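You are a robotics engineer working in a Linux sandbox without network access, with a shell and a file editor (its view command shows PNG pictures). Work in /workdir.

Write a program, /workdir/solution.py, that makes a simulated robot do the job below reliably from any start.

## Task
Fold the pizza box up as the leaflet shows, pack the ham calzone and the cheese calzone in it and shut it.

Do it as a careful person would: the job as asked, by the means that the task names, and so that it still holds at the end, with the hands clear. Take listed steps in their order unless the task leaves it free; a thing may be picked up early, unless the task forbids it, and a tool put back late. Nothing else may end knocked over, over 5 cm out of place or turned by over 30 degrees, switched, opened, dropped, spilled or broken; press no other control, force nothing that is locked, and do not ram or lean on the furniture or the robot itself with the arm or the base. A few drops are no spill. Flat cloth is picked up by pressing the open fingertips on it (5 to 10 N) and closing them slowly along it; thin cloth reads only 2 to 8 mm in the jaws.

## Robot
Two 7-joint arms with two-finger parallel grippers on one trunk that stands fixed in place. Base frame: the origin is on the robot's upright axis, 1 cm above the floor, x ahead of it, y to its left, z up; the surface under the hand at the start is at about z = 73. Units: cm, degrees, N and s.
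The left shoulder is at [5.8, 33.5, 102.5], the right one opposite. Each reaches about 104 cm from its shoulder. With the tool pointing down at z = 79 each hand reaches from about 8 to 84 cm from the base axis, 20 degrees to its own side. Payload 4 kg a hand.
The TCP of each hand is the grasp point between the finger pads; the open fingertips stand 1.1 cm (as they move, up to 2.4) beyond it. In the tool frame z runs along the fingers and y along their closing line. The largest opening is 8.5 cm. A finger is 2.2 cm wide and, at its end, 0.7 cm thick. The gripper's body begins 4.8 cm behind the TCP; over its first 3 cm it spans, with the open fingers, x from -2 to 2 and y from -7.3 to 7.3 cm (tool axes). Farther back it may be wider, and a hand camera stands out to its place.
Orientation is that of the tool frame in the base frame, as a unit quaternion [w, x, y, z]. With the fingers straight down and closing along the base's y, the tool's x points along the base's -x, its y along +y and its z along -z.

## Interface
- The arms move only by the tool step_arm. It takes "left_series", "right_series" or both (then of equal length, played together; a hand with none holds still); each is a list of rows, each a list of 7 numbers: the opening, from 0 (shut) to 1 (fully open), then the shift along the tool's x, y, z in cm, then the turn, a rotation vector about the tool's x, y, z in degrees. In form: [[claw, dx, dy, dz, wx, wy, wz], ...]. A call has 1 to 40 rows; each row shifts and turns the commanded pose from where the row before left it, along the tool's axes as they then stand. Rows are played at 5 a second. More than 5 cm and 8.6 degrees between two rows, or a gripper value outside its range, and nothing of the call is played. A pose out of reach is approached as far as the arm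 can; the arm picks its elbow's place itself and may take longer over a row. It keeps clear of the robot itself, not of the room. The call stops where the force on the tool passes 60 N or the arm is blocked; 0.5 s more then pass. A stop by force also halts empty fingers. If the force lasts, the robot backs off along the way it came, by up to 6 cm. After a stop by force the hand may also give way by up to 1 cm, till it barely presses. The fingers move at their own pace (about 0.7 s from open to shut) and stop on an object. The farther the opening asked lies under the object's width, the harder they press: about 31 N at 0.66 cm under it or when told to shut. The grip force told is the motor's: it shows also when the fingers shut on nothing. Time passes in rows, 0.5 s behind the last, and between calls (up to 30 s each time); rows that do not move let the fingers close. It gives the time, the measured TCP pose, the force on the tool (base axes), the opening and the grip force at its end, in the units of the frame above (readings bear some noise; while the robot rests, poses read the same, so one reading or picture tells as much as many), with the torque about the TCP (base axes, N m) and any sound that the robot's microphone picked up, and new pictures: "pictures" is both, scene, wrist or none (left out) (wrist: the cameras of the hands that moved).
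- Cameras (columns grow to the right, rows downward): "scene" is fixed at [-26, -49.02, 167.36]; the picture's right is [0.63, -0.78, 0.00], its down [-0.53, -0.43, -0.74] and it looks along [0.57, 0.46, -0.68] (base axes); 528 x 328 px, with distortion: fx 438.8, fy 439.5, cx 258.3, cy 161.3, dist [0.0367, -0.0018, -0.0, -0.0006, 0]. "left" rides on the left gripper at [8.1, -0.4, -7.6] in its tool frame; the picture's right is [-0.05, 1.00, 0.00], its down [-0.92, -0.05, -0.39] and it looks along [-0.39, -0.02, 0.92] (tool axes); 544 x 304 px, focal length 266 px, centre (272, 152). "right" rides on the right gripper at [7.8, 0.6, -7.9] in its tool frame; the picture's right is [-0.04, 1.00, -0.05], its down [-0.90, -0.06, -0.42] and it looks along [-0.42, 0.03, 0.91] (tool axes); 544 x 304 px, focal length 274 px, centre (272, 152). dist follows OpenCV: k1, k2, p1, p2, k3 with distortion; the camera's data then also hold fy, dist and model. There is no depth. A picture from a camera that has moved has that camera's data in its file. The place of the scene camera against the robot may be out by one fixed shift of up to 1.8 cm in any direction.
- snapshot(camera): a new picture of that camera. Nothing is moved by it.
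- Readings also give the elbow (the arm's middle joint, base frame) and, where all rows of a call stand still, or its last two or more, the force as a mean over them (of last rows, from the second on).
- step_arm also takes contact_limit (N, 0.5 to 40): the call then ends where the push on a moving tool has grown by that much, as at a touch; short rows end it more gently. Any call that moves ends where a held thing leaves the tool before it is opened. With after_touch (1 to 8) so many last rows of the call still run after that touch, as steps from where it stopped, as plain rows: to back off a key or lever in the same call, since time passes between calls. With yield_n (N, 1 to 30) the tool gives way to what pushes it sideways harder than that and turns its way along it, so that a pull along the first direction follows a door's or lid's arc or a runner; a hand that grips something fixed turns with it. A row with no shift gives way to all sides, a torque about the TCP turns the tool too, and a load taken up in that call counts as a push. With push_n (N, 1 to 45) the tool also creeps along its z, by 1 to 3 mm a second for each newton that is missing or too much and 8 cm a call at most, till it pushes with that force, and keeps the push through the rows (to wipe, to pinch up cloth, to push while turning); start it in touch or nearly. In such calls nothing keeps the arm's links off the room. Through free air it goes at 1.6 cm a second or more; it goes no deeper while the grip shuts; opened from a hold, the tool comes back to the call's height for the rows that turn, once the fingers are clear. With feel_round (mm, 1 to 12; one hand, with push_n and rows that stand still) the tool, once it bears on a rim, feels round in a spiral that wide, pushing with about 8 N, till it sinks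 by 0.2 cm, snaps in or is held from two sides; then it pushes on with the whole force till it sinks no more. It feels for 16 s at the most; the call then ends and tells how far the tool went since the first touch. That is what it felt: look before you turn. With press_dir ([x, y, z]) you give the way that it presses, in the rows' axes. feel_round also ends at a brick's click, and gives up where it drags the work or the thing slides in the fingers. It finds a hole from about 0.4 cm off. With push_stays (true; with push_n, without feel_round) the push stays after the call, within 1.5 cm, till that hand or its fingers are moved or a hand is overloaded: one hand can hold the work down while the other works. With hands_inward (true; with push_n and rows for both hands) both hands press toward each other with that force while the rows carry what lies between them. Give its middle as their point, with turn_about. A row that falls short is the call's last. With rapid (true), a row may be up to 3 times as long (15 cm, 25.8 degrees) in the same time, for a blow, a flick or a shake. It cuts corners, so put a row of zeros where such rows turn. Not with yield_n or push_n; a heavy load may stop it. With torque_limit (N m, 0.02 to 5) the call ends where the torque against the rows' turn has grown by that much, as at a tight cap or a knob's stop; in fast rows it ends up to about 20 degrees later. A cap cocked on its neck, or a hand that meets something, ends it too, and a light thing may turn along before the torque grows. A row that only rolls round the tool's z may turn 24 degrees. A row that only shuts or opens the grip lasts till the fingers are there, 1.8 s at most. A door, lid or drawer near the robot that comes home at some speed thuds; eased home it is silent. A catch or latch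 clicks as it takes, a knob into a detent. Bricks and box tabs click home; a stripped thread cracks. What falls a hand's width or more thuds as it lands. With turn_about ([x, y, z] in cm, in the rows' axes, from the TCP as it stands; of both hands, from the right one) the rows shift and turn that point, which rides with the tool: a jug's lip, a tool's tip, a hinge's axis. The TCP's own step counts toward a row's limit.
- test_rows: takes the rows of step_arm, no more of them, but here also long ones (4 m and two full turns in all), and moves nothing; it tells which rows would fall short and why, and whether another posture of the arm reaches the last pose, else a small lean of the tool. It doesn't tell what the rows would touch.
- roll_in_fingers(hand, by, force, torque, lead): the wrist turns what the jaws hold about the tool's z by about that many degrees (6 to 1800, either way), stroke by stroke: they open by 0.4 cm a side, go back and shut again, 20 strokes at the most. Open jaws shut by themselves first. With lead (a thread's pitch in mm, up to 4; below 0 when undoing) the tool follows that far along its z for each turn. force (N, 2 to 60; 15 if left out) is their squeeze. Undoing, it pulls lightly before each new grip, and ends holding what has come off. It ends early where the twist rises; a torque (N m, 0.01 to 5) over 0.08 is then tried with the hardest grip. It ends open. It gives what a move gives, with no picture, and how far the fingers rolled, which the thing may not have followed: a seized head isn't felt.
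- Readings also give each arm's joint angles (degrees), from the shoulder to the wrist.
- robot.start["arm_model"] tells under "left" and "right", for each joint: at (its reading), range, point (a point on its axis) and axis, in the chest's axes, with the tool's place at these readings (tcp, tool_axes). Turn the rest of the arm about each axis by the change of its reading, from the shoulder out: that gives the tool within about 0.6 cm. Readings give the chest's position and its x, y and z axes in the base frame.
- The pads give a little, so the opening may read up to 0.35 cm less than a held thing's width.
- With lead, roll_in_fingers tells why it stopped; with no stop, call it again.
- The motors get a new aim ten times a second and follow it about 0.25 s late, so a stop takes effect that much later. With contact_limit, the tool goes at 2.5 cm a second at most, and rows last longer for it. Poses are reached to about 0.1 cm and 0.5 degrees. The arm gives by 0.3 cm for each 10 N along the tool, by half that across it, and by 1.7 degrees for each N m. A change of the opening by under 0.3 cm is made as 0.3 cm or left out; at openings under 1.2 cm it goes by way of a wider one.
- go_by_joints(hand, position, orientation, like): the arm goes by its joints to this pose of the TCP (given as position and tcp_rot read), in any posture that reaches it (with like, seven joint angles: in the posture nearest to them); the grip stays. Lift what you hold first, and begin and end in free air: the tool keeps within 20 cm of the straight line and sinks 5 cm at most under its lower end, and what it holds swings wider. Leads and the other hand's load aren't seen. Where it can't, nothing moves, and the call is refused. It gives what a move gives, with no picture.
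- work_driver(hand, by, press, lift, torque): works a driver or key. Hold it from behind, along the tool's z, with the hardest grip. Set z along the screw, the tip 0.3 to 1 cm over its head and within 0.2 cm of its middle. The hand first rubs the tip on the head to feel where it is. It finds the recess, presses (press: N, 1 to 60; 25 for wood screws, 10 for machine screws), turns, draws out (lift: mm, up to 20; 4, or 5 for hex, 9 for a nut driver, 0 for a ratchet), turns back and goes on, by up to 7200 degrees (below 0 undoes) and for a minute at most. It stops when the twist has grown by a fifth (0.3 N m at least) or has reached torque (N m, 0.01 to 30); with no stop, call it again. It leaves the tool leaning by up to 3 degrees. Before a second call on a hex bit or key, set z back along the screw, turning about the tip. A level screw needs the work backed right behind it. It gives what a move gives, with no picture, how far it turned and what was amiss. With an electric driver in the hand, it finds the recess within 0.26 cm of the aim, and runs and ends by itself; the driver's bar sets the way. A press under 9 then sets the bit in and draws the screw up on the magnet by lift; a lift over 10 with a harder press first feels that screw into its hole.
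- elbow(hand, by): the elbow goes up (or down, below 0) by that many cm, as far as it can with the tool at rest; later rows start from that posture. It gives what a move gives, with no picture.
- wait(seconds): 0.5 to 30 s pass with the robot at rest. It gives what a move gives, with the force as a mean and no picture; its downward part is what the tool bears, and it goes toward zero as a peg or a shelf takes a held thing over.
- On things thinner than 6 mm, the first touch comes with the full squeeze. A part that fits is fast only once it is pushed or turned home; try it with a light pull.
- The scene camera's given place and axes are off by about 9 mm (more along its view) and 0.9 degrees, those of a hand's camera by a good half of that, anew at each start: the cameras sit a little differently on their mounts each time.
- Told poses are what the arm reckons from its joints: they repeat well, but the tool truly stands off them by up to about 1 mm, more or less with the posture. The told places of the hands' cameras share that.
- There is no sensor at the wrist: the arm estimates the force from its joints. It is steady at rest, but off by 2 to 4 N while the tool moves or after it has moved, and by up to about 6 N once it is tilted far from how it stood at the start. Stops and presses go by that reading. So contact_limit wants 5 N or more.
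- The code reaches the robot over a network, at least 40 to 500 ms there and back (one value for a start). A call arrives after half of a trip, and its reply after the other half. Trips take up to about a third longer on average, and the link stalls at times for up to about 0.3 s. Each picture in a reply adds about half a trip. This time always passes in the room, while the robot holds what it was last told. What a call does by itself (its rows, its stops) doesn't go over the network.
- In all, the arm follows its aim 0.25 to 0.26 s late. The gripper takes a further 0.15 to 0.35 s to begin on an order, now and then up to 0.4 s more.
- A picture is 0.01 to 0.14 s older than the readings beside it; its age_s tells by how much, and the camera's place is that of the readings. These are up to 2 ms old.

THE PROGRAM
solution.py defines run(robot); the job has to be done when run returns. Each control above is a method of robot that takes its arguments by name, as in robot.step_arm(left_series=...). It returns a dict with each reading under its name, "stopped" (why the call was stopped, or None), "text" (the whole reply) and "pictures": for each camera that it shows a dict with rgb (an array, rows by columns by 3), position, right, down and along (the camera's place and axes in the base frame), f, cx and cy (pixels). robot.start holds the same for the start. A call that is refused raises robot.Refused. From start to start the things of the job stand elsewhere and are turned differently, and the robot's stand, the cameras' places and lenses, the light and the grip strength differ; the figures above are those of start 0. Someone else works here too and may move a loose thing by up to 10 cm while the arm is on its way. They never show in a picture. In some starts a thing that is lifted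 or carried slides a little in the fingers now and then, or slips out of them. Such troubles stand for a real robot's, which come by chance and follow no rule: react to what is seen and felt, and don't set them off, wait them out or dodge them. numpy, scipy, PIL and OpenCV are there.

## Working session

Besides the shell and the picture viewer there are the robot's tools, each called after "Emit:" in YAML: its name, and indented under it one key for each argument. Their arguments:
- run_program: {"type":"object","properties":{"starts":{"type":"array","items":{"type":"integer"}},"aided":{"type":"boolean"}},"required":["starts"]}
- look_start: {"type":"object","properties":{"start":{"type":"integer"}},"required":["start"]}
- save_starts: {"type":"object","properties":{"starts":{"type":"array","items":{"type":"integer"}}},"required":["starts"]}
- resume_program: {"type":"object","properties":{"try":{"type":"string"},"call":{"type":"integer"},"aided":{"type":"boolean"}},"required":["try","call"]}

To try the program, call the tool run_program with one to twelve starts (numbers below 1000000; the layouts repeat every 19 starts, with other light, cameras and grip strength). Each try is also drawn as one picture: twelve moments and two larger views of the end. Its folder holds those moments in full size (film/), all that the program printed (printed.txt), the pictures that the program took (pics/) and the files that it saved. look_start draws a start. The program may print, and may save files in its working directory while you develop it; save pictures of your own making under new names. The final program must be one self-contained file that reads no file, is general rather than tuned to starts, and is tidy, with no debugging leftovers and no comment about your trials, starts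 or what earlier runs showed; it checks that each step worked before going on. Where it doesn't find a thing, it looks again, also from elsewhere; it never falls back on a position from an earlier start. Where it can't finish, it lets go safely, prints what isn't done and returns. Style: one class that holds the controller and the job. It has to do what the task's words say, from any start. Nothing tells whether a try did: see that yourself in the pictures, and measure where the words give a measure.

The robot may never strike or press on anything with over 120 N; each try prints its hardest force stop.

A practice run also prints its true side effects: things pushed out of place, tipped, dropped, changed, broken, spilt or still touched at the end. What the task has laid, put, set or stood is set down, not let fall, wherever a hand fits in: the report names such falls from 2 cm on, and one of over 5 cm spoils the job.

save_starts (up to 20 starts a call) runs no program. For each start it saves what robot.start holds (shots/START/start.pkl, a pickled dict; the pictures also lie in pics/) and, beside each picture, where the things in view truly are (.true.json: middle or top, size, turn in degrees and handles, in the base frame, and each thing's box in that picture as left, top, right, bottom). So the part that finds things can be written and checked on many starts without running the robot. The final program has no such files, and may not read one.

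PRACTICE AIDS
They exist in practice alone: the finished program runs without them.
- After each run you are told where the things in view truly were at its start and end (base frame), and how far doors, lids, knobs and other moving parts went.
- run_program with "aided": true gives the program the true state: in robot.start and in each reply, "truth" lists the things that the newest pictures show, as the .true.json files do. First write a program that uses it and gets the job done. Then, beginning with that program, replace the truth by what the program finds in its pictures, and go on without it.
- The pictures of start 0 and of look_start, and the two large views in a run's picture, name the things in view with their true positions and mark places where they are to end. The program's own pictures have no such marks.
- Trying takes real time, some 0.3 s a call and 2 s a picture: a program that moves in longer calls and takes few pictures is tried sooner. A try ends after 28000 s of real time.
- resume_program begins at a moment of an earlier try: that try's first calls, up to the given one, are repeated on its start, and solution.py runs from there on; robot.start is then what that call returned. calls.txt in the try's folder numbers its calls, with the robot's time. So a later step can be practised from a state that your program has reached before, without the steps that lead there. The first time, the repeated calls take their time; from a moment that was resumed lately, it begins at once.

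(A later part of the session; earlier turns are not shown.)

Emit:
run_program:
  starts: [159,162,152,158,160,168,178,156,153,166]
  aided: true

```text
start 159: the program ran to its end; ended at 1159 s after 432 calls; force stops 0; side effects: none; picture: runs/089_start159/film.png
truly, at the start (base frame, cm): pizza box middle [39.6, 21.5, 73.2], turned 8.0 degrees; ham calzone middle [32.0, -9.4, 75.3], turned 131.0 degrees; pizza box inside top [39.5, 21.7, 73.4], turned 8.0 degrees; cheese calzone middle [38.2, -5.9, 75.3], turned -63.0 degrees; pizza box right back ear middle [47.9, 32.5, 73.2], turned to 0.0 degrees (shut 90.0, open 0.0); pizza box right lid wing middle [45.7, 41.9, 73.2], turned to 0.0 degrees (shut 90.0, open 0.0); pizza box right side middle [49.3, 22.8, 73.2], turned to 0.0 degrees (shut 90.0, open 0.0); pizza box back wall middle [38.2, 31.2, 73.2], turned to -0.0 degrees (shut 90.0, open 0.0); pizza box lid middle [36.9, 40.4, 73.2], turned to 0.0 degrees (shut 90.0, open 0.0); box leaflet middle [74.4, 22.2, 86.3], turned -96.0 degrees; baking board middle [35.6, -6.9, 73.5], turned -93.0 degrees; pizza box inner wall middle [41.6, 6.9, 73.2], turned to 0.0 degrees (shut 90.0, open 0.0); pizza box lid flap middle [35.7, 49.2, 73.2], turned to 0.0 degrees (shut 90.0, open 0.0); pizza box right front ear middle [50.6, 12.9, 73.2], turned to -0.0 degrees (shut 90.0, open 0.0); pizza box wall top middle [41.3, 9.3, 73.2], turned to 0.0 degrees (shut 90.0, open 0.0); pizza box left back ear middle [28.5, 29.8, 73.2], turned to 0.0 degrees (shut 90.0, open 0.0)
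truly, at the end (base frame, cm): pizza box middle [37.4, 15.1, 73.2], turned -82.0 degrees; ham calzone middle [37.6, 18.2, 74.6], turned -171.0 degrees; pizza box inside top [37.6, 15.1, 73.4], turned -82.0 degrees; cheese calzone middle [38.2, 12.2, 74.6], turned -172.0 degrees; pizza box left back ear middle [44.0, 21.3, 75.4], turned to 89.3 degrees (shut 90.0, open 0.0); pizza box back wall middle [45.1, 16.2, 75.4], turned to 87.1 degrees (shut 90.0, open 0.0); pizza box right back ear middle [45.4, 10.9, 75.4], turned to 89.3 degrees (shut 90.0, open 0.0); box leaflet middle [74.4, 22.2, 86.3], turned -96.0 degrees; pizza box left lid wing middle [36.9, 22.3, 75.9], turned to 89.5 degrees (shut 90.0, open 0.0); pizza box lid middle [38.1, 15.2, 77.5], turned to 93.2 degrees (shut 90.0, open 0.0); pizza box left side middle [36.4, 22.7, 75.4], turned to 90.0 degrees (shut 90.0, open 0.0); pizza box wall top middle [30.2, 14.1, 77.5], turned to 92.2 degrees (shut 90.0, open 0.0); pizza box right lid wing middle [38.9, 8.1, 75.9], turned to 92.5 degrees (shut 90.0, open 0.0); pizza box right side middle [38.5, 7.5, 75.4], turned to 89.4 degrees (shut 90.0, open 0.0); pizza box lid flap middle [31.0, 14.2, 75.8], turned to 86.3 degrees (shut 90.0, open 0.0); pizza box inner wall middle [30.5, 14.1, 75.4], turned to 86.8 degrees (shut 90.0, open 0.0)
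truly, parts that move: pizza box right back ear turns from 90 (shut) to 0 (open) degrees: 0 at the start, -77.8 to 153.3 on the way, 89.3 at the end; pizza box right lid wing turns from 90 (shut) to 0 (open) degrees: 0 at the start, 0 to 168.4 on the way, 92.5 at the end; pizza box right side turns from 90 (shut) to 0 (open) degrees: 0 at the start, 0 to 160.6 on the way, 89.4 at the end; pizza box back wall turns from 90 (shut) to 0 (open) degrees: -0 at the start, -0.1 to 90.6 on the way, 87.1 at the end; pizza box lid turns from 90 (shut) to 0 (open) degrees: 0 at the start, -4.8 to 93.2 on the way, 93.2 at the end; pizza box inner wall turns from 90 (shut) to 0 (open) degrees: 0 at the start, -1.3 to 108 on the way, 86.8 at the end; pizza box lid flap turns from 90 (shut) to 0 (open) degrees: 0 at the start, 0 to 106.3 on the way, 86.3 at the end; pizza box right front ear turns from 90 (shut) to 0 (open) degrees: -0 at the start, -77.9 to 157.4 on the way, 89.5 at the end

start 162: the program ran to its end; ended at 1293 s after 422 calls; force stops 0; side effects: none; picture: runs/089_start162/film.png
truly, at the start (base frame, cm): pizza box middle [50.1, 11.2, 73.7], turned -59.0 degrees; ham calzone middle [65.9, -8.0, 75.9], turned -34.0 degrees; pizza box inside top [50.3, 11.3, 73.8], turned -59.0 degrees; cheese calzone middle [74.9, -9.8, 75.9], turned 115.0 degrees; pizza box right front ear middle [46.6, -2.4, 73.7], turned to -0.0 degrees (shut 90.0, open 0.0); pizza box left back ear middle [53.4, 24.7, 73.7], turned to 0.0 degrees (shut 90.0, open 0.0); pizza box left side middle [45.0, 19.6, 73.7], turned to 0.0 degrees (shut 90.0, open 0.0); baking board middle [70.3, -9.8, 74.1], turned -98.0 degrees; pizza box left lid wing middle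 [62.2, 28.8, 73.7], turned to 0.0 degrees (shut 90.0, open 0.0); pizza box back wall middle [58.5, 16.3, 73.7], turned to -0.0 degrees (shut 90.0, open 0.0); pizza box left front ear middle [36.5, 14.4, 73.7], turned to -0.0 degrees (shut 90.0, open 0.0); pizza box right side middle [55.2, 2.8, 73.7], turned to 0.0 degrees (shut 90.0, open 0.0); pizza box lid middle [66.5, 21.1, 73.7], turned to 0.0 degrees (shut 90.0, open 0.0); pizza box inner wall middle [37.5, 3.6, 73.7], turned to -0.0 degrees (shut 90.0, open 0.0); pizza box wall top middle [39.6, 4.8, 73.7], turned to -0.0 degrees (shut 90.0, open 0.0); pizza box front wall middle [41.7, 6.1, 73.7], turned to -0.0 degrees (shut 90.0, open 0.0)
truly, at the end (base frame, cm): pizza box inside top [49.6, 12.2, 73.8], turned 159.0 degrees; pizza box back wall middle [46.8, 5.1, 75.8], turned to 87.0 degrees (shut 90.0, open 0.0); pizza box lid middle [49.4, 11.7, 78.0], turned to 92.9 degrees (shut 90.0, open 0.0); pizza box wall top middle [52.3, 19.2, 78.0], turned to 92.1 degrees (shut 90.0, open 0.0); pizza box left lid wing middle [56.2, 9.3, 76.4], turned to 89.6 degrees (shut 90.0, open 0.0); pizza box left side middle [56.7, 9.5, 75.8], turned to 90.2 degrees (shut 90.0, open 0.0); pizza box lid flap middle [52.0, 18.4, 76.3], turned to 86.5 degrees (shut 90.0, open 0.0); pizza box inner wall middle [52.2, 18.8, 75.8], turned to 87.0 degrees (shut 90.0, open 0.0); pizza box front wall middle [52.4, 19.5, 75.8], turned to 89.3 degrees (shut 90.0, open 0.0); pizza box right side middle [42.5, 15.1, 75.8], turned to 89.5 degrees (shut 90.0, open 0.0); baking board middle [70.3, -9.8, 74.1], turned -98.0 degrees
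truly, parts that move: pizza box right front ear turns from 90 (shut) to 0 (open) degrees: -0 at the start, -76.9 to 156 on the way, 89.5 at the end; pizza box left back ear turns from 90 (shut) to 0 (open) degrees: 0 at the start, -78.9 to 157.9 on the way, 89.3 at the end; pizza box left side turns from 90 (shut) to 0 (open) degrees: 0 at the start, 0 to 161.5 on the way, 90.2 at the end; pizza box left lid wing turns from 90 (shut) to 0 (open) degrees: 0 at the start, 0 to 171.8 on the way, 89.6 at the end; pizza box back wall turns from 90 (shut) to 0 (open) degrees: -0 at the start, -0.2 to 90.6 on the way, 87 at the end; pizza box left front ear turns from 90 (shut) to 0 (open) degrees: -0 at the start, -78.9 to 154.6 on the way, 89.5 at the end; pizza box right side turns from 90 (shut) to 0 (open) degrees: 0 at the start, 0 to 160.3 on the way, 89.5 at the end; pizza box lid turns from 90 (shut) to 0 (open) degrees: 0 at the start, -11.8 to 92.9 on the way, 92.9 at the end

start 152: the program ran to its end; ended at 1163 s after 424 calls; force stops 0; side effects: none; picture: runs/089_start152/film.png
truly, at the start (base frame, cm): pizza box middle [42.9, 13.3, 73.2], turned -129.0 degrees; ham calzone middle [43.5, -13.1, 75.2], turned 135.0 degrees; pizza box inside top [43.0, 13.2, 73.3], turned -129.0 degrees; cheese calzone middle [32.9, -13.6, 75.2], turned 67.0 degrees; casserole middle [74.5, -41.6, 98.5], turned -94.0 degrees; pizza box left side middle [49.0, 21.0, 73.2], turned to 0.0 degrees (shut 90.0, open 0.0); pizza box left front ear middle [41.3, 27.3, 73.2], turned to -0.0 degrees (shut 90.0, open 0.0); pizza box right lid wing middle [52.3, -5.8, 73.2], turned to 0.0 degrees (shut 90.0, open 0.0); pizza box front wall middle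 [35.2, 19.5, 73.2], turned to -0.0 degrees (shut 90.0, open 0.0); pizza box left back ear middle [56.6, 14.8, 73.2], turned to 0.0 degrees (shut 90.0, open 0.0); pizza box wall top middle [33.3, 21.1, 73.2], turned to 0.0 degrees (shut 90.0, open 0.0); pizza box lid flap middle [64.5, -4.3, 73.2], turned to 0.0 degrees (shut 90.0, open 0.0); baking board middle [38.5, -12.8, 73.5], turned -96.0 degrees; pizza box inner wall middle [31.4, 22.7, 73.2], turned to 0.0 degrees (shut 90.0, open 0.0); pizza box back wall middle [50.5, 7.1, 73.2], turned to -0.0 degrees (shut 90.0, open 0.0); pizza box lid middle [57.7, 1.3, 73.2], turned to 0.0 degrees (shut 90.0, open 0.0)
truly, at the end (base frame, cm): pizza box middle [42.0, 12.9, 73.2], turned 31.0 degrees; pizza box inside top [41.9, 13.0, 73.3], turned 31.0 degrees; pizza box left side middle [35.4, 8.9, 75.3], turned to 89.6 degrees (shut 90.0, open 0.0); pizza box left lid wing middle [35.6, 9.6, 75.8], turned to 89.7 degrees (shut 90.0, open 0.0); pizza box lid middle [41.6, 13.5, 77.4], turned to 93.3 degrees (shut 90.0, open 0.0); pizza box wall top middle [45.7, 6.5, 77.5], turned to 90.5 degrees (shut 90.0, open 0.0); baking board middle [38.5, -12.8, 73.5], turned -96.0 degrees; pizza box lid flap middle [45.3, 7.3, 75.6], turned to 86.1 degrees (shut 90.0, open 0.0); pizza box inner wall middle [45.5, 6.9, 75.3], turned to 88.5 degrees (shut 90.0, open 0.0); pizza box right side middle [48.6, 16.8, 75.3], turned to 90.0 degrees (shut 90.0, open 0.0); pizza box front wall middle [45.9, 6.3, 75.3], turned to 89.3 degrees (shut 90.0, open 0.0); pizza box back wall middle [38.0, 19.5, 75.3], turned to 87.1 degrees (shut 90.0, open 0.0); box leaflet middle [83.1, 4.0, 86.3], turned -99.0 degrees
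truly, parts that move: pizza box left side turns from 90 (shut) to 0 (open) degrees: 0 at the start, 0 to 161.2 on the way, 89.6 at the end; pizza box left front ear turns from 90 (shut) to 0 (open) degrees: -0 at the start, -78.9 to 156.1 on the way, 89.5 at the end; pizza box right lid wing turns from 90 (shut) to 0 (open) degrees: 0 at the start, 0 to 168.3 on the way, 92.9 at the end; pizza box front wall turns from 90 (shut) to 0 (open) degrees: -0 at the start, -0 to 90.6 on the way, 89.3 at the end; pizza box left back ear turns from 90 (shut) to 0 (open) degrees: 0 at the start, -78.9 to 154.8 on the way, 89.3 at the end; pizza box wall top turns from 90 (shut) to 0 (open) degrees: 0 at the start, -0.1 to 97.8 on the way, 90.5 at the end; pizza box lid flap turns from 90 (shut) to 0 (open) degrees: 0 at the start, 0 to 105.2 on the way, 86.1 at the end; pizza box inner wall turns from 90 (shut) to 0 (open) degrees: 0 at the start, 0 to 110.5 on the way, 88.5 at the end

start 158: the program ran to its end; ended at 1204 s after 412 calls; force stops 0; side effects: none; picture: runs/089_start158/film.png
truly, at the start (base frame, cm): pizza box middle [43.0, 18.3, 75.0], turned -45.0 degrees; ham calzone middle [51.7, -8.1, 77.2], turned 126.0 degrees; pizza box inside top [43.1, 18.5, 75.2], turned -45.0 degrees; cheese calzone middle [41.5, -10.2, 77.2], turned 56.0 degrees; baking board middle [46.7, -8.9, 75.4], turned -88.0 degrees; pizza box right front ear middle [42.8, 4.3, 75.0], turned to -0.0 degrees (shut 90.0, open 0.0); pizza box back wall middle [49.9, 25.3, 75.0], turned to -0.0 degrees (shut 90.0, open 0.0); pizza box lid middle [56.5, 31.8, 75.0], turned to 0.0 degrees (shut 90.0, open 0.0); pizza box left back ear middle [43.0, 32.2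, 75.0], turned to 0.0 degrees (shut 90.0, open 0.0); pizza box left lid wing middle [50.5, 38.3, 75.0], turned to 0.0 degrees (shut 90.0, open 0.0); pizza box right back ear middle [56.8, 18.3, 75.0], turned to 0.0 degrees (shut 90.0, open 0.0); pizza box right side middle [49.9, 11.4, 75.0], turned to 0.0 degrees (shut 90.0, open 0.0); pizza box right lid wing middle [62.9, 25.8, 75.0], turned to 0.0 degrees (shut 90.0, open 0.0); pizza box left side middle [36.0, 25.3, 75.0], turned to 0.0 degrees (shut 90.0, open 0.0); pizza box lid flap middle [62.8, 38.1, 75.0], turned to 0.0 degrees (shut 90.0, open 0.0); pizza box wall top middle [34.2, 9.6, 75.0], turned to 0.0 degrees (shut 90.0, open 0.0)
truly, at the end (base frame, cm): pizza box middle [45.9, 14.5, 75.0], turned 104.0 degrees; pizza box inside top [45.8, 14.5, 75.2], turned 104.0 degrees; pizza box back wall middle [38.4, 12.6, 77.2], turned to 87.0 degrees (shut 90.0, open 0.0); pizza box left lid wing middle [47.3, 7.5, 77.8], turned to 91.8 degrees (shut 90.0, open 0.0); pizza box left side middle [47.8, 7.1, 77.2], turned to 89.7 degrees (shut 90.0, open 0.0); baking board middle [46.7, -8.9, 75.4], turned -88.0 degrees; pizza box lid middle [45.2, 14.3, 79.5], turned to 92.2 degrees (shut 90.0, open 0.0); pizza box wall top middle [53.1, 16.3, 79.4], turned to 89.4 degrees (shut 90.0, open 0.0); pizza box right lid wing middle [43.7, 21.4, 77.8], turned to 89.5 degrees (shut 90.0, open 0.0); pizza box right side middle [44.0, 21.9, 77.2], turned to 90.0 degrees (shut 90.0, open 0.0); pizza box inner wall middle [52.7, 16.2, 77.2], turned to 89.6 degrees (shut 90.0, open 0.0); pizza box front wall middle [53.4, 16.4, 77.2], turned to 89.3 degrees (shut 90.0, open 0.0); box leaflet middle [84.5, 17.6,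 88.2], turned -85.0 degrees
truly, parts that move: pizza box right front ear turns from 90 (shut) to 0 (open) degrees: -0 at the start, -76.5 to 153.3 on the way, 89.5 at the end; pizza box back wall turns from 90 (shut) to 0 (open) degrees: -0 at the start, -0.1 to 90.6 on the way, 87 at the end; pizza box lid turns from 90 (shut) to 0 (open) degrees: 0 at the start, -1.3 to 92.2 on the way, 92.2 at the end; pizza box left back ear turns from 90 (shut) to 0 (open) degrees: 0 at the start, -47.3 to 154.4 on the way, 89.3 at the end; pizza box left lid wing turns from 90 (shut) to 0 (open) degrees: 0 at the start, 0 to 167.8 on the way, 91.8 at the end; pizza box right back ear turns from 90 (shut) to 0 (open) degrees: 0 at the start, -76.5 to 159.9 on the way, 89.3 at the end; pizza box right side turns from 90 (shut) to 0 (open) degrees: 0 at the start, 0 to 160.2 on the way, 90 at the end; pizza box right lid wing turns from 90 (shut) to 0 (open) degrees: 0 at the start, 0 to 170.9 on the way, 89.5 at the end

start 160: the program ran to its end; ended at 1498 s after 494 calls; force stops 0; side effects: none; picture: runs/089_start160/film.png
truly, at the start (base frame, cm): pizza box middle [40.5, 12.3, 74.8], turned -89.0 degrees; ham calzone middle [53.9, -9.2, 77.0], turned 110.0 degrees; pizza box inside top [40.7, 12.3, 75.0], turned -89.0 degrees; cheese calzone middle [43.9, -10.2, 77.0], turned -165.0 degrees; baking board middle [49.1, -10.7, 75.2], turned -89.0 degrees; pizza box left side middle [40.4, 22.1, 74.8], turned to 0.0 degrees (shut 90.0, open 0.0); pizza box left back ear middle [50.2, 22.2, 74.8], turned to 0.0 degrees (shut 90.0, open 0.0); pizza box right side middle [40.7, 2.5, 74.8], turned to 0.0 degrees (shut 90.0, open 0.0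); pizza box back wall middle [50.4, 12.4, 74.8], turned to -0.0 degrees (shut 90.0, open 0.0); pizza box right back ear middle [50.4, 2.7, 74.8], turned to 0.0 degrees (shut 90.0, open 0.0); pizza box left front ear middle [30.4, 22.0, 74.8], turned to -0.0 degrees (shut 90.0, open 0.0); pizza box front wall middle [30.7, 12.2, 74.8], turned to -0.0 degrees (shut 90.0, open 0.0); pizza box wall top middle [28.2, 12.2, 74.8], turned to -0.0 degrees (shut 90.0, open 0.0); pizza box right front ear middle [30.6, 2.4, 74.8], turned to -0.0 degrees (shut 90.0, open 0.0); pizza box inner wall middle [25.8, 12.1, 74.8], turned to -0.0 degrees (shut 90.0, open 0.0); pizza box left lid wing middle [59.8, 21.4, 74.8], turned to 0.0 degrees (shut 90.0, open 0.0)
truly, at the end (base frame, cm): pizza box middle [40.1, 10.1, 74.8], turned -79.0 degrees; ham calzone middle [39.7, 13.5, 78.5], turned -168.0 degrees; pizza box inside top [40.2, 10.1, 75.0], turned -79.0 degrees; cheese calzone middle [40.0, 12.5, 76.2], turned -170.0 degrees; pizza box right lid wing middle [53.3, 5.3, 85.3], turned to 91.6 degrees (shut 90.0, open 0.0); pizza box lid flap middle [55.1, 13.0, 92.4], turned to 57.5 degrees (shut 90.0, open 0.0); pizza box lid middle [53.4, 12.6, 84.4], turned to 22.6 degrees (shut 90.0, open 0.0); pizza box right back ear middle [48.4, 6.4, 77.0], turned to 85.8 degrees (shut 90.0, open 0.0); pizza box left lid wing middle [50.7, 19.5, 85.3], turned to 89.6 degrees (shut 90.0, open 0.0); pizza box right side middle [41.5, 2.6, 77.0], turned to 89.6 degrees (shut 90.0, open 0.0); baking board middle [49.1, -10.7, 75.2], turned -89.0 degrees; pizza box back wall middle [49.1, 11.8, 76.3], turned to 44.4 degrees (shut 90.0, open 0.0); pizza box left back ear middle [46.4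, 16.6, 77.0], turned to 86.3 degrees (shut 90.0, open 0.0); pizza box wall top middle [32.8, 8.7, 79.1], turned to 93.2 degrees (shut 90.0, open 0.0); pizza box inner wall middle [33.2, 8.8, 77.0], turned to 85.8 degrees (shut 90.0, open 0.0); pizza box front wall middle [32.5, 8.7, 77.0], turned to 89.3 degrees (shut 90.0, open 0.0)
truly, parts that move: pizza box left side turns from 90 (shut) to 0 (open) degrees: 0 at the start, 0 to 161.6 on the way, 90.1 at the end; pizza box left back ear turns from 90 (shut) to 0 (open) degrees: 0 at the start, -78.9 to 156.2 on the way, 86.3 at the end; pizza box right side turns from 90 (shut) to 0 (open) degrees: 0 at the start, 0 to 160.1 on the way, 89.6 at the end; pizza box back wall turns from 90 (shut) to 0 (open) degrees: -0 at the start, -0.1 to 90.6 on the way, 44.4 at the end; pizza box right back ear turns from 90 (shut) to 0 (open) degrees: 0 at the start, -76.2 to 157.4 on the way, 85.8 at the end; pizza box left front ear turns from 90 (shut) to 0 (open) degrees: -0 at the start, -78.9 to 154.1 on the way, 89.5 at the end; pizza box front wall turns from 90 (shut) to 0 (open) degrees: -0 at the start, -0 to 90.7 on the way, 89.3 at the end; pizza box wall top turns from 90 (shut) to 0 (open) degrees: -0 at the start, -0 to 97.7 on the way, 93.2 at the end

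start 168: the program ran to its end; ended at 1447 s after 445 calls; force stops 0; side effects: none; picture: runs/089_start168/film.png
truly, at the start (base frame, cm): pizza box middle [41.1, 16.0, 73.5], turned -69.0 degrees; ham calzone middle [44.8, -5.9, 75.6], turned 60.0 degrees; pizza box inside top [41.3, 16.1, 73.6], turned -69.0 degrees; cheese calzone middle [35.4, -6.0, 75.6], turned -45.0 degrees; baking board middle [41.6, -7.6, 73.8], turned -82.0 degrees; pizza box left back ear middle [46.7, 28.7, 73.5], turned to 0.0 degrees (shut 90.0, open 0.0); pizza box back wall middle [50.3, 19.6, 73.5], turned to -0.0 degrees (shut 90.0, open 0.0); pizza box left side middle [37.5, 25.1, 73.5], turned to 0.0 degrees (shut 90.0, open 0.0); pizza box left lid wing middle [56.0, 31.3, 73.5], turned to 0.0 degrees (shut 90.0, open 0.0); pizza box lid middle [58.9, 22.9, 73.5], turned to 0.0 degrees (shut 90.0, open 0.0); pizza box right side middle [44.7, 6.8, 73.5], turned to 0.0 degrees (shut 90.0, open 0.0); pizza box right front ear middle [35.3, 3.2, 73.5], turned to -0.0 degrees (shut 90.0, open 0.0); pizza box right back ear middle [53.7, 10.4, 73.5], turned to 0.0 degrees (shut 90.0, open 0.0); casserole middle [86.4, -32.8, 99.3], turned -87.0 degrees; pizza box left front ear middle [28.2, 21.5, 73.5], turned to -0.0 degrees (shut 90.0, open 0.0); pizza box right lid wing middle [62.4, 14.8, 73.5], turned to 0.0 degrees (shut 90.0, open 0.0)
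truly, at the end (base frame, cm): pizza box inside top [55.9, 14.6, 73.6], turned 61.0 degrees; pizza box lid middle [55.4, 14.9, 77.8], turned to 93.0 degrees (shut 90.0, open 0.0); baking board middle [41.6, -7.6, 73.8], turned -82.0 degrees; pizza box wall top middle [62.5, 11.0, 77.8], turned to 94.7 degrees (shut 90.0, open 0.0); pizza box left lid wing middle [52.2, 8.5, 76.2], turned to 92.7 degrees (shut 90.0, open 0.0); pizza box lid flap middle [61.8, 11.4, 76.1], turned to 86.4 degrees (shut 90.0, open 0.0); pizza box left side middle [52.4, 7.8, 75.7], turned to 89.7 degrees (shut 90.0, open 0.0); pizza box inner wall middle [62.1, 11.2, 75.6], turned to 84.3 degrees (shut 90.0, open 0.0); pizza box front wall middle [62.8, 10.9, 75.7], turned to 89.4 degrees (shut 90.0, open 0.0); pizza box left back ear middle [47.1, 13.5, 75.6], turned to 89.3 degrees (shut 90.0, open 0.0); pizza box right lid wing middle [59.1, 21.1, 76.2], turned to 89.8 degrees (shut 90.0, open 0.0); pizza box back wall middle [49.2, 18.3, 75.7], turned to 87.1 degrees (shut 90.0, open 0.0); pizza box right side middle [59.7, 21.3, 75.7], turned to 90.3 degrees (shut 90.0, open 0.0); box leaflet middle [89.6, 17.0, 86.6], turned -81.0 degrees
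truly, parts that move: pizza box left back ear turns from 90 (shut) to 0 (open) degrees: 0 at the start, -28.7 to 146.9 on the way, 89.3 at the end; pizza box back wall turns from 90 (shut) to 0 (open) degrees: -0 at the start, -0.1 to 90.6 on the way, 87.1 at the end; pizza box left side turns from 90 (shut) to 0 (open) degrees: 0 at the start, 0 to 145.9 on the way, 89.7 at the end; pizza box left lid wing turns from 90 (shut) to 0 (open) degrees: 0 at the start, 0 to 166.8 on the way, 92.7 at the end; pizza box lid turns from 90 (shut) to 0 (open) degrees: 0 at the start, -4 to 93 on the way, 93 at the end; pizza box right side turns from 90 (shut) to 0 (open) degrees: 0 at the start, 0 to 160.7 on the way, 90.3 at the end; pizza box right front ear turns from 90 (shut) to 0 (open) degrees: -0 at the start, -78.5 to 157.3 on the way, 89.6 at the end; pizza box right back ear turns from 90 (shut) to 0 (open) degrees: 0 at the start, -78.5 to 154.7 on the way, 89.4 at the end

start 178: the program ran to its end; ended at 1193 s after 431 calls; force stops 0; side effects: none; picture: runs/089_start178/film.png
truly, at the start (base frame, cm): pizza box middle [39.6, 21.5, 73.2], turned 8.0 degrees; ham calzone middle [32.0, -9.4, 75.3], turned 131.0 degrees; pizza box inside top [39.5, 21.7, 73.4], turned 8.0 degrees; cheese calzone middle [38.2, -5.9, 75.3], turned -63.0 degrees; pizza box right back ear middle [47.9, 32.5, 73.2], turned to 0.0 degrees (shut 90.0, open 0.0); pizza box back wall middle [38.2, 31.2, 73.2], turned to -0.0 degrees (shut 90.0, open 0.0); pizza box right side middle [49.3, 22.8, 73.2], turned to 0.0 degrees (shut 90.0, open 0.0); baking board middle [35.6, -6.9, 73.5], turned -93.0 degrees; pizza box right lid wing middle [45.7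, 41.9, 73.2], turned to 0.0 degrees (shut 90.0, open 0.0); pizza box lid middle [36.9, 40.4, 73.2], turned to 0.0 degrees (shut 90.0, open 0.0); pizza box inner wall middle [41.6, 6.9, 73.2], turned to 0.0 degrees (shut 90.0, open 0.0); pizza box left back ear middle [28.5, 29.8, 73.2], turned to 0.0 degrees (shut 90.0, open 0.0); pizza box right front ear middle [50.6, 12.9, 73.2], turned to -0.0 degrees (shut 90.0, open 0.0); pizza box left side middle [29.8, 20.2, 73.2], turned to 0.0 degrees (shut 90.0, open 0.0); pizza box front wall middle [40.9, 11.8, 73.2], turned to -0.0 degrees (shut 90.0, open 0.0); pizza box wall top middle [41.3, 9.3, 73.2], turned to 0.0 degrees (shut 90.0, open 0.0)
truly, at the end (base frame, cm): pizza box middle [39.4, 13.9, 73.2], turned -93.0 degrees; ham calzone middle [40.1, 16.4, 74.6], turned 178.0 degrees; pizza box inside top [39.6, 13.9, 73.4], turned -93.0 degrees; cheese calzone middle [39.5, 10.6, 74.6], turned 177.0 degrees; pizza box left back ear middle [47.0, 18.7, 75.4], turned to 89.3 degrees (shut 90.0, open 0.0); pizza box wall top middle [32.1, 14.3, 77.5], turned to 93.9 degrees (shut 90.0, open 0.0); pizza box lid middle [40.1, 13.9, 77.5], turned to 92.9 degrees (shut 90.0, open 0.0); box leaflet middle [74.4, 22.2, 86.3], turned -96.0 degrees; pizza box back wall middle [47.2, 13.5, 75.4], turned to 87.0 degrees (shut 90.0, open 0.0); pizza box left lid wing middle [40.2, 21.0, 75.9], turned to 93.5 degrees (shut 90.0, open 0.0); pizza box right lid wing middle [39.4, 6.7, 75.9], turned to 90.5 degrees (shut 90.0, open 0.0); pizza box lid flap middle [32.9, 14.3, 75.8], turned to 86.5 degrees (shut 90.0, open 0.0); pizza box right side middle [39.0, 6.3, 75.4], turned to 90.1 degrees (shut 90.0, open 0.0); pizza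 box left side middle [39.8, 21.6, 75.4], turned to 90.0 degrees (shut 90.0, open 0.0); pizza box inner wall middle [32.4, 14.3, 75.4], turned to 85.2 degrees (shut 90.0, open 0.0); pizza box front wall middle [31.7, 14.4, 75.4], turned to 89.3 degrees (shut 90.0, open 0.0)
truly, parts that move: pizza box right back ear turns from 90 (shut) to 0 (open) degrees: 0 at the start, -78.3 to 159.6 on the way, 89.3 at the end; pizza box back wall turns from 90 (shut) to 0 (open) degrees: -0 at the start, -0.1 to 90.6 on the way, 87 at the end; pizza box right side turns from 90 (shut) to 0 (open) degrees: 0 at the start, 0 to 160.7 on the way, 90.1 at the end; pizza box right lid wing turns from 90 (shut) to 0 (open) degrees: 0 at the start, 0 to 172 on the way, 90.5 at the end; pizza box lid turns from 90 (shut) to 0 (open) degrees: 0 at the start, -26.6 to 92.9 on the way, 92.9 at the end; pizza box inner wall turns from 90 (shut) to 0 (open) degrees: 0 at the start, -1.2 to 110.4 on the way, 85.2 at the end; pizza box left back ear turns from 90 (shut) to 0 (open) degrees: 0 at the start, -78.4 to 153.7 on the way, 89.3 at the end; pizza box right front ear turns from 90 (shut) to 0 (open) degrees: -0 at the start, -78.3 to 158.6 on the way, 89.5 at the end

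start 156: the program ran to its end; ended at 1382 s after 478 calls; force stops 0; side effects: none; picture: runs/089_start156/film.png
truly, at the start (base frame, cm): pizza box middle [68.7, 12.4, 74.7], turned 25.0 degrees; ham calzone middle [62.6, -11.3, 76.9], turned 115.0 degrees; pizza box inside top [68.7, 12.6, 74.9], turned 25.0 degrees; cheese calzone middle [70.9, -16.0, 76.9], turned 75.0 degrees; pizza box left lid wing middle [52.6, 26.3, 74.7], turned to 0.0 degrees (shut 90.0, open 0.0); pizza box left back ear middle [55.7, 17.2, 74.7], turned to 0.0 degrees (shut 90.0, open 0.0); pizza box lid middle [60.7, 29.8, 74.7], turned to -0.0 degrees (shut 90.0, open 0.0); baking board middle [67.6, -14.4, 75.1], turned 79.0 degrees; pizza box back wall middle [64.6, 21.3, 74.7], turned to -0.0 degrees (shut 90.0, open 0.0); pizza box lid flap middle [57.0, 37.8, 74.7], turned to 0.0 degrees (shut 90.0, open 0.0); pizza box left side middle [59.8, 8.3, 74.7], turned to 0.0 degrees (shut 90.0, open 0.0); pizza box right lid wing middle [68.6, 33.7, 74.7], turned to 0.0 degrees (shut 90.0, open 0.0); pizza box left front ear middle [64.0, -0.8, 74.7], turned to -0.0 degrees (shut 90.0, open 0.0); pizza box right back ear middle [73.5, 25.4, 74.7], turned to 0.0 degrees (shut 90.0, open 0.0); pizza box right side middle [77.6, 16.5, 74.7], turned to -0.0 degrees (shut 90.0, open 0.0); pizza box inner wall middle [74.9, -1.0, 74.7], turned to 0.0 degrees (shut 90.0, open 0.0)
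truly, at the end (base frame, cm): pizza box inside top [65.2, 12.6, 74.9], turned 154.0 degrees; baking board middle [67.6, -14.4, 75.1], turned 79.0 degrees; pizza box back wall middle [61.8, 5.7, 76.9], turned to 87.0 degrees (shut 90.0, open 0.0); pizza box lid middle [64.9, 12.1, 79.1], turned to 92.3 degrees (shut 90.0, open 0.0); pizza box left lid wing middle [71.5, 9.1, 77.5], turned to 89.7 degrees (shut 90.0, open 0.0); pizza box wall top middle [68.5, 19.3, 79.1], turned to 88.1 degrees (shut 90.0, open 0.0); pizza box left side middle [72.1, 9.3, 76.9], turned to 90.1 degrees (shut 90.0, open 0.0); pizza box lid flap middle [68.1, 18.5, 77.5], turned to 87.0 degrees (shut 90.0, open 0.0); pizza box right lid wing middle [58.7, 15.5, 77.5], turned to 92.4 degrees (shut 90.0, open 0.0); pizza box inner wall middle [68.3, 18.9, 77.0], turned to 91.0 degrees (shut 90.0, open 0.0); pizza box right side middle [58.4, 16.1, 76.9], turned to 89.8 degrees (shut 90.0, open 0.0); pizza box front wall middle [68.6, 19.6, 76.9], turned to 89.3 degrees (shut 90.0, open 0.0)
truly, parts that move: pizza box left lid wing turns from 90 (shut) to 0 (open) degrees: 0 at the start, 0 to 163.8 on the way, 89.7 at the end; pizza box left back ear turns from 90 (shut) to 0 (open) degrees: 0 at the start, -77.1 to 155.6 on the way, 89.3 at the end; pizza box lid turns from 90 (shut) to 0 (open) degrees: -0 at the start, -5.7 to 92.3 on the way, 92.3 at the end; pizza box back wall turns from 90 (shut) to 0 (open) degrees: -0 at the start, -0.4 to 90.6 on the way, 87 at the end; pizza box lid flap turns from 90 (shut) to 0 (open) degrees: 0 at the start, 0 to 101.2 on the way, 87 at the end; pizza box left side turns from 90 (shut) to 0 (open) degrees: 0 at the start, 0 to 160.4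 on the way, 90.1 at the end; pizza box right lid wing turns from 90 (shut) to 0 (open) degrees: 0 at the start, 0 to 167.2 on the way, 92.4 at the end; pizza box left front ear turns from 90 (shut) to 0 (open) degrees: -0 at the start, -77.1 to 153.8 on the way, 89.5 at the end

start 153: the program ran to its end; ended at 1274 s after 465 calls; force stops 0; side effects: none; picture: runs/089_start153/film.png
truly, at the start (base frame, cm): pizza box middle [63.3, 31.0, 73.4], turned -72.0 degrees; ham calzone middle [56.0, 1.9, 75.5], turned -35.0 degrees; pizza box inside top [63.4, 31.1, 73.5], turned -72.0 degrees; cheese calzone middle [64.3, 7.3, 75.5], turned 64.0 degrees; pizza box left front ear middle [50.7, 37.3, 73.4], turned to -0.0 degrees (shut 90.0, open 0.0); pizza box front wall middle [53.9, 28.0, 73.4], turned to -0.0 degrees (shut 90.0, open 0.0); pizza box wall top middle [51.5, 27.3, 73.4], turned to 0.0 degrees (shut 90.0, open 0.0); pizza box left side middle [60.3, 40.4, 73.4], turned to 0.0 degrees (shut 90.0, open 0.0); pizza box inner wall middle [49.2, 26.6, 73.4], turned to 0.0 degrees (shut 90.0, open 0.0); pizza box right front ear middle [56.7, 18.6, 73.4], turned to -0.0 degrees (shut 90.0, open 0.0); pizza box left back ear middle [69.6, 43.3, 73.4], turned to 0.0 degrees (shut 90.0, open 0.0); pizza box right side middle [66.2, 21.6, 73.4], turned to 0.0 degrees (shut 90.0, open 0.0); pizza box back wall middle [72.6, 34.0, 73.4], turned to -0.0 degrees (shut 90.0, open 0.0); pizza box right back ear middle [75.5, 24.6, 73.4], turned to 0.0 degrees (shut 90.0, open 0.0); pizza box left lid wing middle [79.1, 45.3, 73.4], turned to 0.0 degrees (shut 90.0, open 0.0); pizza box lid middle [81.5, 36.8, 73.4], turned to 0.0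 degrees (shut 90.0, open 0.0)
truly, at the end (base frame, cm): pizza box inside top [60.5, 30.9, 73.5], turned 144.0 degrees; pizza box lid middle [60.1, 30.5, 77.8], turned to 92.2 degrees (shut 90.0, open 0.0); pizza box right lid wing middle [54.5, 34.9, 76.2], turned to 89.7 degrees (shut 90.0, open 0.0); pizza box wall top middle [64.8, 37.0, 77.7], turned to 90.5 degrees (shut 90.0, open 0.0); pizza box right side middle [54.3, 35.5, 75.6], turned to 89.8 degrees (shut 90.0, open 0.0); pizza box lid flap middle [64.4, 36.4, 76.2], turned to 87.1 degrees (shut 90.0, open 0.0); pizza box back wall middle [56.0, 24.7, 75.6], turned to 87.0 degrees (shut 90.0, open 0.0); pizza box inner wall middle [64.6, 36.7, 75.6], turned to 88.5 degrees (shut 90.0, open 0.0); pizza box front wall middle [65.0, 37.3, 75.6], turned to 89.3 degrees (shut 90.0, open 0.0); pizza box left lid wing middle [66.2, 26.5, 76.2], turned to 90.0 degrees (shut 90.0, open 0.0); pizza box left side middle [66.8, 26.6, 75.6], turned to 89.9 degrees (shut 90.0, open 0.0); baking board middle [61.3, 4.3, 73.8], turned -79.0 degrees
truly, parts that move: pizza box left front ear turns from 90 (shut) to 0 (open) degrees: -0 at the start, -78.6 to 156 on the way, 89.5 at the end; pizza box front wall turns from 90 (shut) to 0 (open) degrees: -0 at the start, -0 to 90.6 on the way, 89.3 at the end; pizza box wall top turns from 90 (shut) to 0 (open) degrees: 0 at the start, -0.1 to 97.8 on the way, 90.5 at the end; pizza box left side turns from 90 (shut) to 0 (open) degrees: 0 at the start, 0 to 160.8 on the way, 89.9 at the end; pizza box inner wall turns from 90 (shut) to 0 (open) degrees: 0 at the start, -0.4 to 110 on the way, 88.5 at the end; pizza box right front ear turns from 90 (shut) to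 0 (open) degrees: -0 at the start, -72.8 to 152.1 on the way, 89.5 at the end; pizza box left back ear turns from 90 (shut) to 0 (open) degrees: 0 at the start, -78.6 to 157.5 on the way, 89.3 at the end; pizza box right side turns from 90 (shut) to 0 (open) degrees: 0 at the start, 0 to 159.1 on the way, 89.8 at the end

start 166: the program ran to its end; ended at 1346 s after 487 calls; force stops 0; side effects: none; picture: runs/089_start166/film.png
truly, at the start (base frame, cm): pizza box middle [52.1, 37.0, 74.9], turned -87.0 degrees; ham calzone middle [56.0, 7.6, 77.0], turned 169.0 degrees; pizza box inside top [52.3, 37.0, 75.0], turned -87.0 degrees; cheese calzone middle [59.8, 17.0, 77.0], turned 32.0 degrees; pizza box left front ear middle [41.7, 46.4, 74.9], turned to -0.0 degrees (shut 90.0, open 0.0); pizza box left side middle [51.7, 46.8, 74.9], turned to 0.0 degrees (shut 90.0, open 0.0); pizza box front wall middle [42.3, 36.6, 74.9], turned to -0.0 degrees (shut 90.0, open 0.0); pizza box wall top middle [39.8, 36.5, 74.9], turned to -0.0 degrees (shut 90.0, open 0.0); pizza box inner wall middle [37.4, 36.4, 74.9], turned to -0.0 degrees (shut 90.0, open 0.0); pizza box left back ear middle [61.4, 47.2, 74.9], turned to 0.0 degrees (shut 90.0, open 0.0); pizza box back wall middle [61.9, 37.4, 74.9], turned to -0.0 degrees (shut 90.0, open 0.0); pizza box right front ear middle [42.5, 26.8, 74.9], turned to -0.0 degrees (shut 90.0, open 0.0); pizza box right side middle [52.6, 27.2, 74.9], turned to 0.0 degrees (shut 90.0, open 0.0); baking board middle [56.7, 12.9, 75.3], turned 156.0 degrees; pizza box left lid wing middle [71.1, 46.7, 74.9], turned to 0.0 degrees (shut 90.0, open 0.0); pizza box right back ear middle [62.3, 27.6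, 74.9], turned to 0.0 degrees (shut 90.0, open 0.0)
truly, at the end (base frame, cm): pizza box middle [51.3, 43.4, 74.9], turned 171.0 degrees; pizza box inside top [51.3, 43.2, 75.0], turned 171.0 degrees; pizza box lid middle [51.2, 42.7, 79.3], turned to 92.0 degrees (shut 90.0, open 0.0); pizza box wall top middle [52.4, 50.7, 79.2], turned to 88.8 degrees (shut 90.0, open 0.0); pizza box lid flap middle [52.3, 49.9, 77.7], turned to 87.2 degrees (shut 90.0, open 0.0); pizza box right lid wing middle [44.1, 44.1, 77.7], turned to 89.4 degrees (shut 90.0, open 0.0); pizza box inner wall middle [52.3, 50.3, 77.1], turned to 90.3 degrees (shut 90.0, open 0.0); pizza box right side middle [43.7, 44.5, 77.0], turned to 89.1 degrees (shut 90.0, open 0.0); pizza box front wall middle [52.4, 51.0, 77.0], turned to 89.3 degrees (shut 90.0, open 0.0); pizza box left lid wing middle [58.2, 41.9, 77.7], turned to 94.1 degrees (shut 90.0, open 0.0); pizza box back wall middle [50.2, 35.7, 77.0], turned to 87.0 degrees (shut 90.0, open 0.0); pizza box left side middle [58.9, 42.3, 77.0], turned to 89.8 degrees (shut 90.0, open 0.0); baking board middle [56.7, 12.9, 75.3], turned 156.0 degrees
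truly, parts that move: pizza box left front ear turns from 90 (shut) to 0 (open) degrees: -0 at the start, -78.2 to 148.9 on the way, 89.5 at the end; pizza box left side turns from 90 (shut) to 0 (open) degrees: 0 at the start, 0 to 160.7 on the way, 89.8 at the end; pizza box front wall turns from 90 (shut) to 0 (open) degrees: -0 at the start, -0 to 90.6 on the way, 89.3 at the end; pizza box wall top turns from 90 (shut) to 0 (open) degrees: -0 at the start, -1.1 to 97.9 on the way, 88.8 at the end; pizza box inner wall turns from 90 (shut) to 0 (open) degrees: -0 at the start, -3.5 to 110.1 on the way, 90.3 at the end; pizza box left back ear turns from 90 (shut) to 0 (open) degrees: 0 at the start, -78.1 to 152.2 on the way, 89.3 at the end; pizza box back wall turns from 90 (shut) to 0 (open) degrees: -0 at the start, -0.3 to 90.6 on the way, 87 at the end; pizza box right front ear turns from 90 (shut) to 0 (open) degrees: -0 at the start, -74.6 to 159.2 on the way, 89.5 at the end
```

```bash
cd /workdir; for r in runs/089_*; do echo "== $r $(grep -v '^$' $r/log.txt|tail -n1|cut -c1-100)"; grep -E '^!!|REFUSED' $r/log.txt|cut -c1-150; done; grep -c leant runs/089_*/all.txt; tail -n 40 runs/089_start160/log.txt | cut -c1-220
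```

```text
== runs/089_start152 DONE 424 1162.6 LID=93/93 FL=87/86
== runs/089_start153 DONE 465 1273.9 BW=102/87 LID=80/92 FL=90/87
== runs/089_start156 DONE 478 1381.9 BW=89/87 LID=94/92 FL=90/87
== runs/089_start158 DONE 412 1203.3 BW=89/87 LID=93/92 FL=90/87
== runs/089_start159 DONE 432 1158.6 BW=102/87 LID=81/93 FL=90/86
== runs/089_start160 !! 493 a calzone cannot be found < loose_calzones
!! 36 the work is out of reach < perform perform take_places
!! 417 a calzone cannot be found < loose_calzones
!! 433 a calzone cannot be found < loose_calzones
!! 450 a calzone cannot be found < loose_calzones
!! 464 a calzone cannot be found < loose_calzones
!! 478 a calzone cannot be found < loose_calzones
!! 493 a calzone cannot be found < loose_calzones
== runs/089_start162 DONE 422 1292.8 BW=89/87 LID=94/93 FL=90/86
!! 397 a calzone cannot be found < loose_calzones
== runs/089_start166 DONE 487 1346.2 BW=89/87 LID=93/92 FL=90/87
!! 38 the work is out of reach < perform perform take_places
!! 306 the finger finds no hold on the card's edge < perform perform raise_panel lift_edge
== runs/089_start168 DONE 445 1445.6 BW=99/87 LID=84/93 FL=60/86
!! 34 the work is out of reach < perform perform take_places
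== runs/089_start178 DONE 431 1192.7 BW=88/87 LID=94/93 FL=90/86
runs/089_start152/all.txt:0
runs/089_start153/all.txt:0
runs/089_start156/all.txt:0
runs/089_start158/all.txt:0
runs/089_start159/all.txt:0
runs/089_start160/all.txt:0
runs/089_start162/all.txt:0
runs/089_start166/all.txt:0
runs/089_start168/all.txt:0
runs/089_start178/all.txt:0
  inspect 98 0.93 err[-0.1  0.  -0.1] LS=92/92 RS=87/87
98 turn_ear 1 -1  r c0.8 lean 0 14
110 turn_ear -1 1  l c0.5 lean 0 14
123 turn_ear 1 1  l c1.2 lean 0 14
136 turn_ear -1 -1  r c1.8 lean 14 14
  inspect 152 0.88 err[-0.1  0.   0.3] LFE=86/85 RFE=87/87 LBE=86/85 RBE=87/86
152 raise_panel front  r c1.9 lean 0 26
  inspect 175 0.78 err[-0.1  0.3 -0.3] FW=44/44
175 crease_top  r c1.2 lean 0 14
  inspect 196 0.89 err[0.1 0.2 0.6] WT=47/39
196 roll_inner_wall  r c1.3 lean 0 26
212 step t=686.5 r[ 2.  -7.6  0.8] F[ 1 -8  4] w1.28 g24  # WT=80 IW=100 {'heard': 'click, click'}
  inspect 226 0.81 err[-0.1  0.1  0.1] IW=90/86
228 slide_box [ 39.9   9.8 -79.4] l c0.5 lean 0 
  inspect 240 0.81 err[-0.1  0.1  0. ] 
240 raise_panel flap  l c1.6 lean 0 26
  track 243 0.93 moved[ 0.4  0.  -0.4] err[-0.   0.4 -0.4]
259 raise_panel wing-1  l c2.0 lean 0 26
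277 raise_panel wing1  r c3.0 lean 0 26
  inspect 296 0.75 err[ 0.   0.  -0.5] LW=93/95 RW=92/92
296 crease_back  l c0.9 lean 10 14
  inspect 316 0.79 err[-0.1  0.1  0.5] BW=21/22
316 raise_back  l c2.0 lean 0 26
  inspect 332 0.75 err[-0.1  0.1  0. ] LID=23/23
  inspect 334 0.74 err[-0.1  0.1  0. ] 
341 pack [ 43.9 -10.1  75.7] 198 -2.9 l c3.3 l0 spin-7 h5.6
  inspect 367 0.73 err[-0.1  0.1  0.1] 
373 pack [53.7 -9.3 75.7] 111 -2.9 r c3.6 l0 spin80 h5.6
  inspect 404 0.73 err[-0.1  0.   0. ] 
!! 417 a calzone cannot be found < loose_calzones
  inspect 419 0.73 err[-0.1  0.1 -0. ] 
!! 433 a calzone cannot be found < loose_calzones
  inspect 436 0.85 err[-0.1  0.  -0. ] 
!! 450 a calzone cannot be found < loose_calzones
  inspect 452 0.77 err[-0.  -0.   0.2] 
!! 464 a calzone cannot be found < loose_calzones
  inspect 466 0.79 err[-0.  -0.   0.1] 
!! 478 a calzone cannot be found < loose_calzones
  inspect 481 0.74 err[-0.2  0.2  0.3] 
!! 493 a calzone cannot be found < loose_calzones
```

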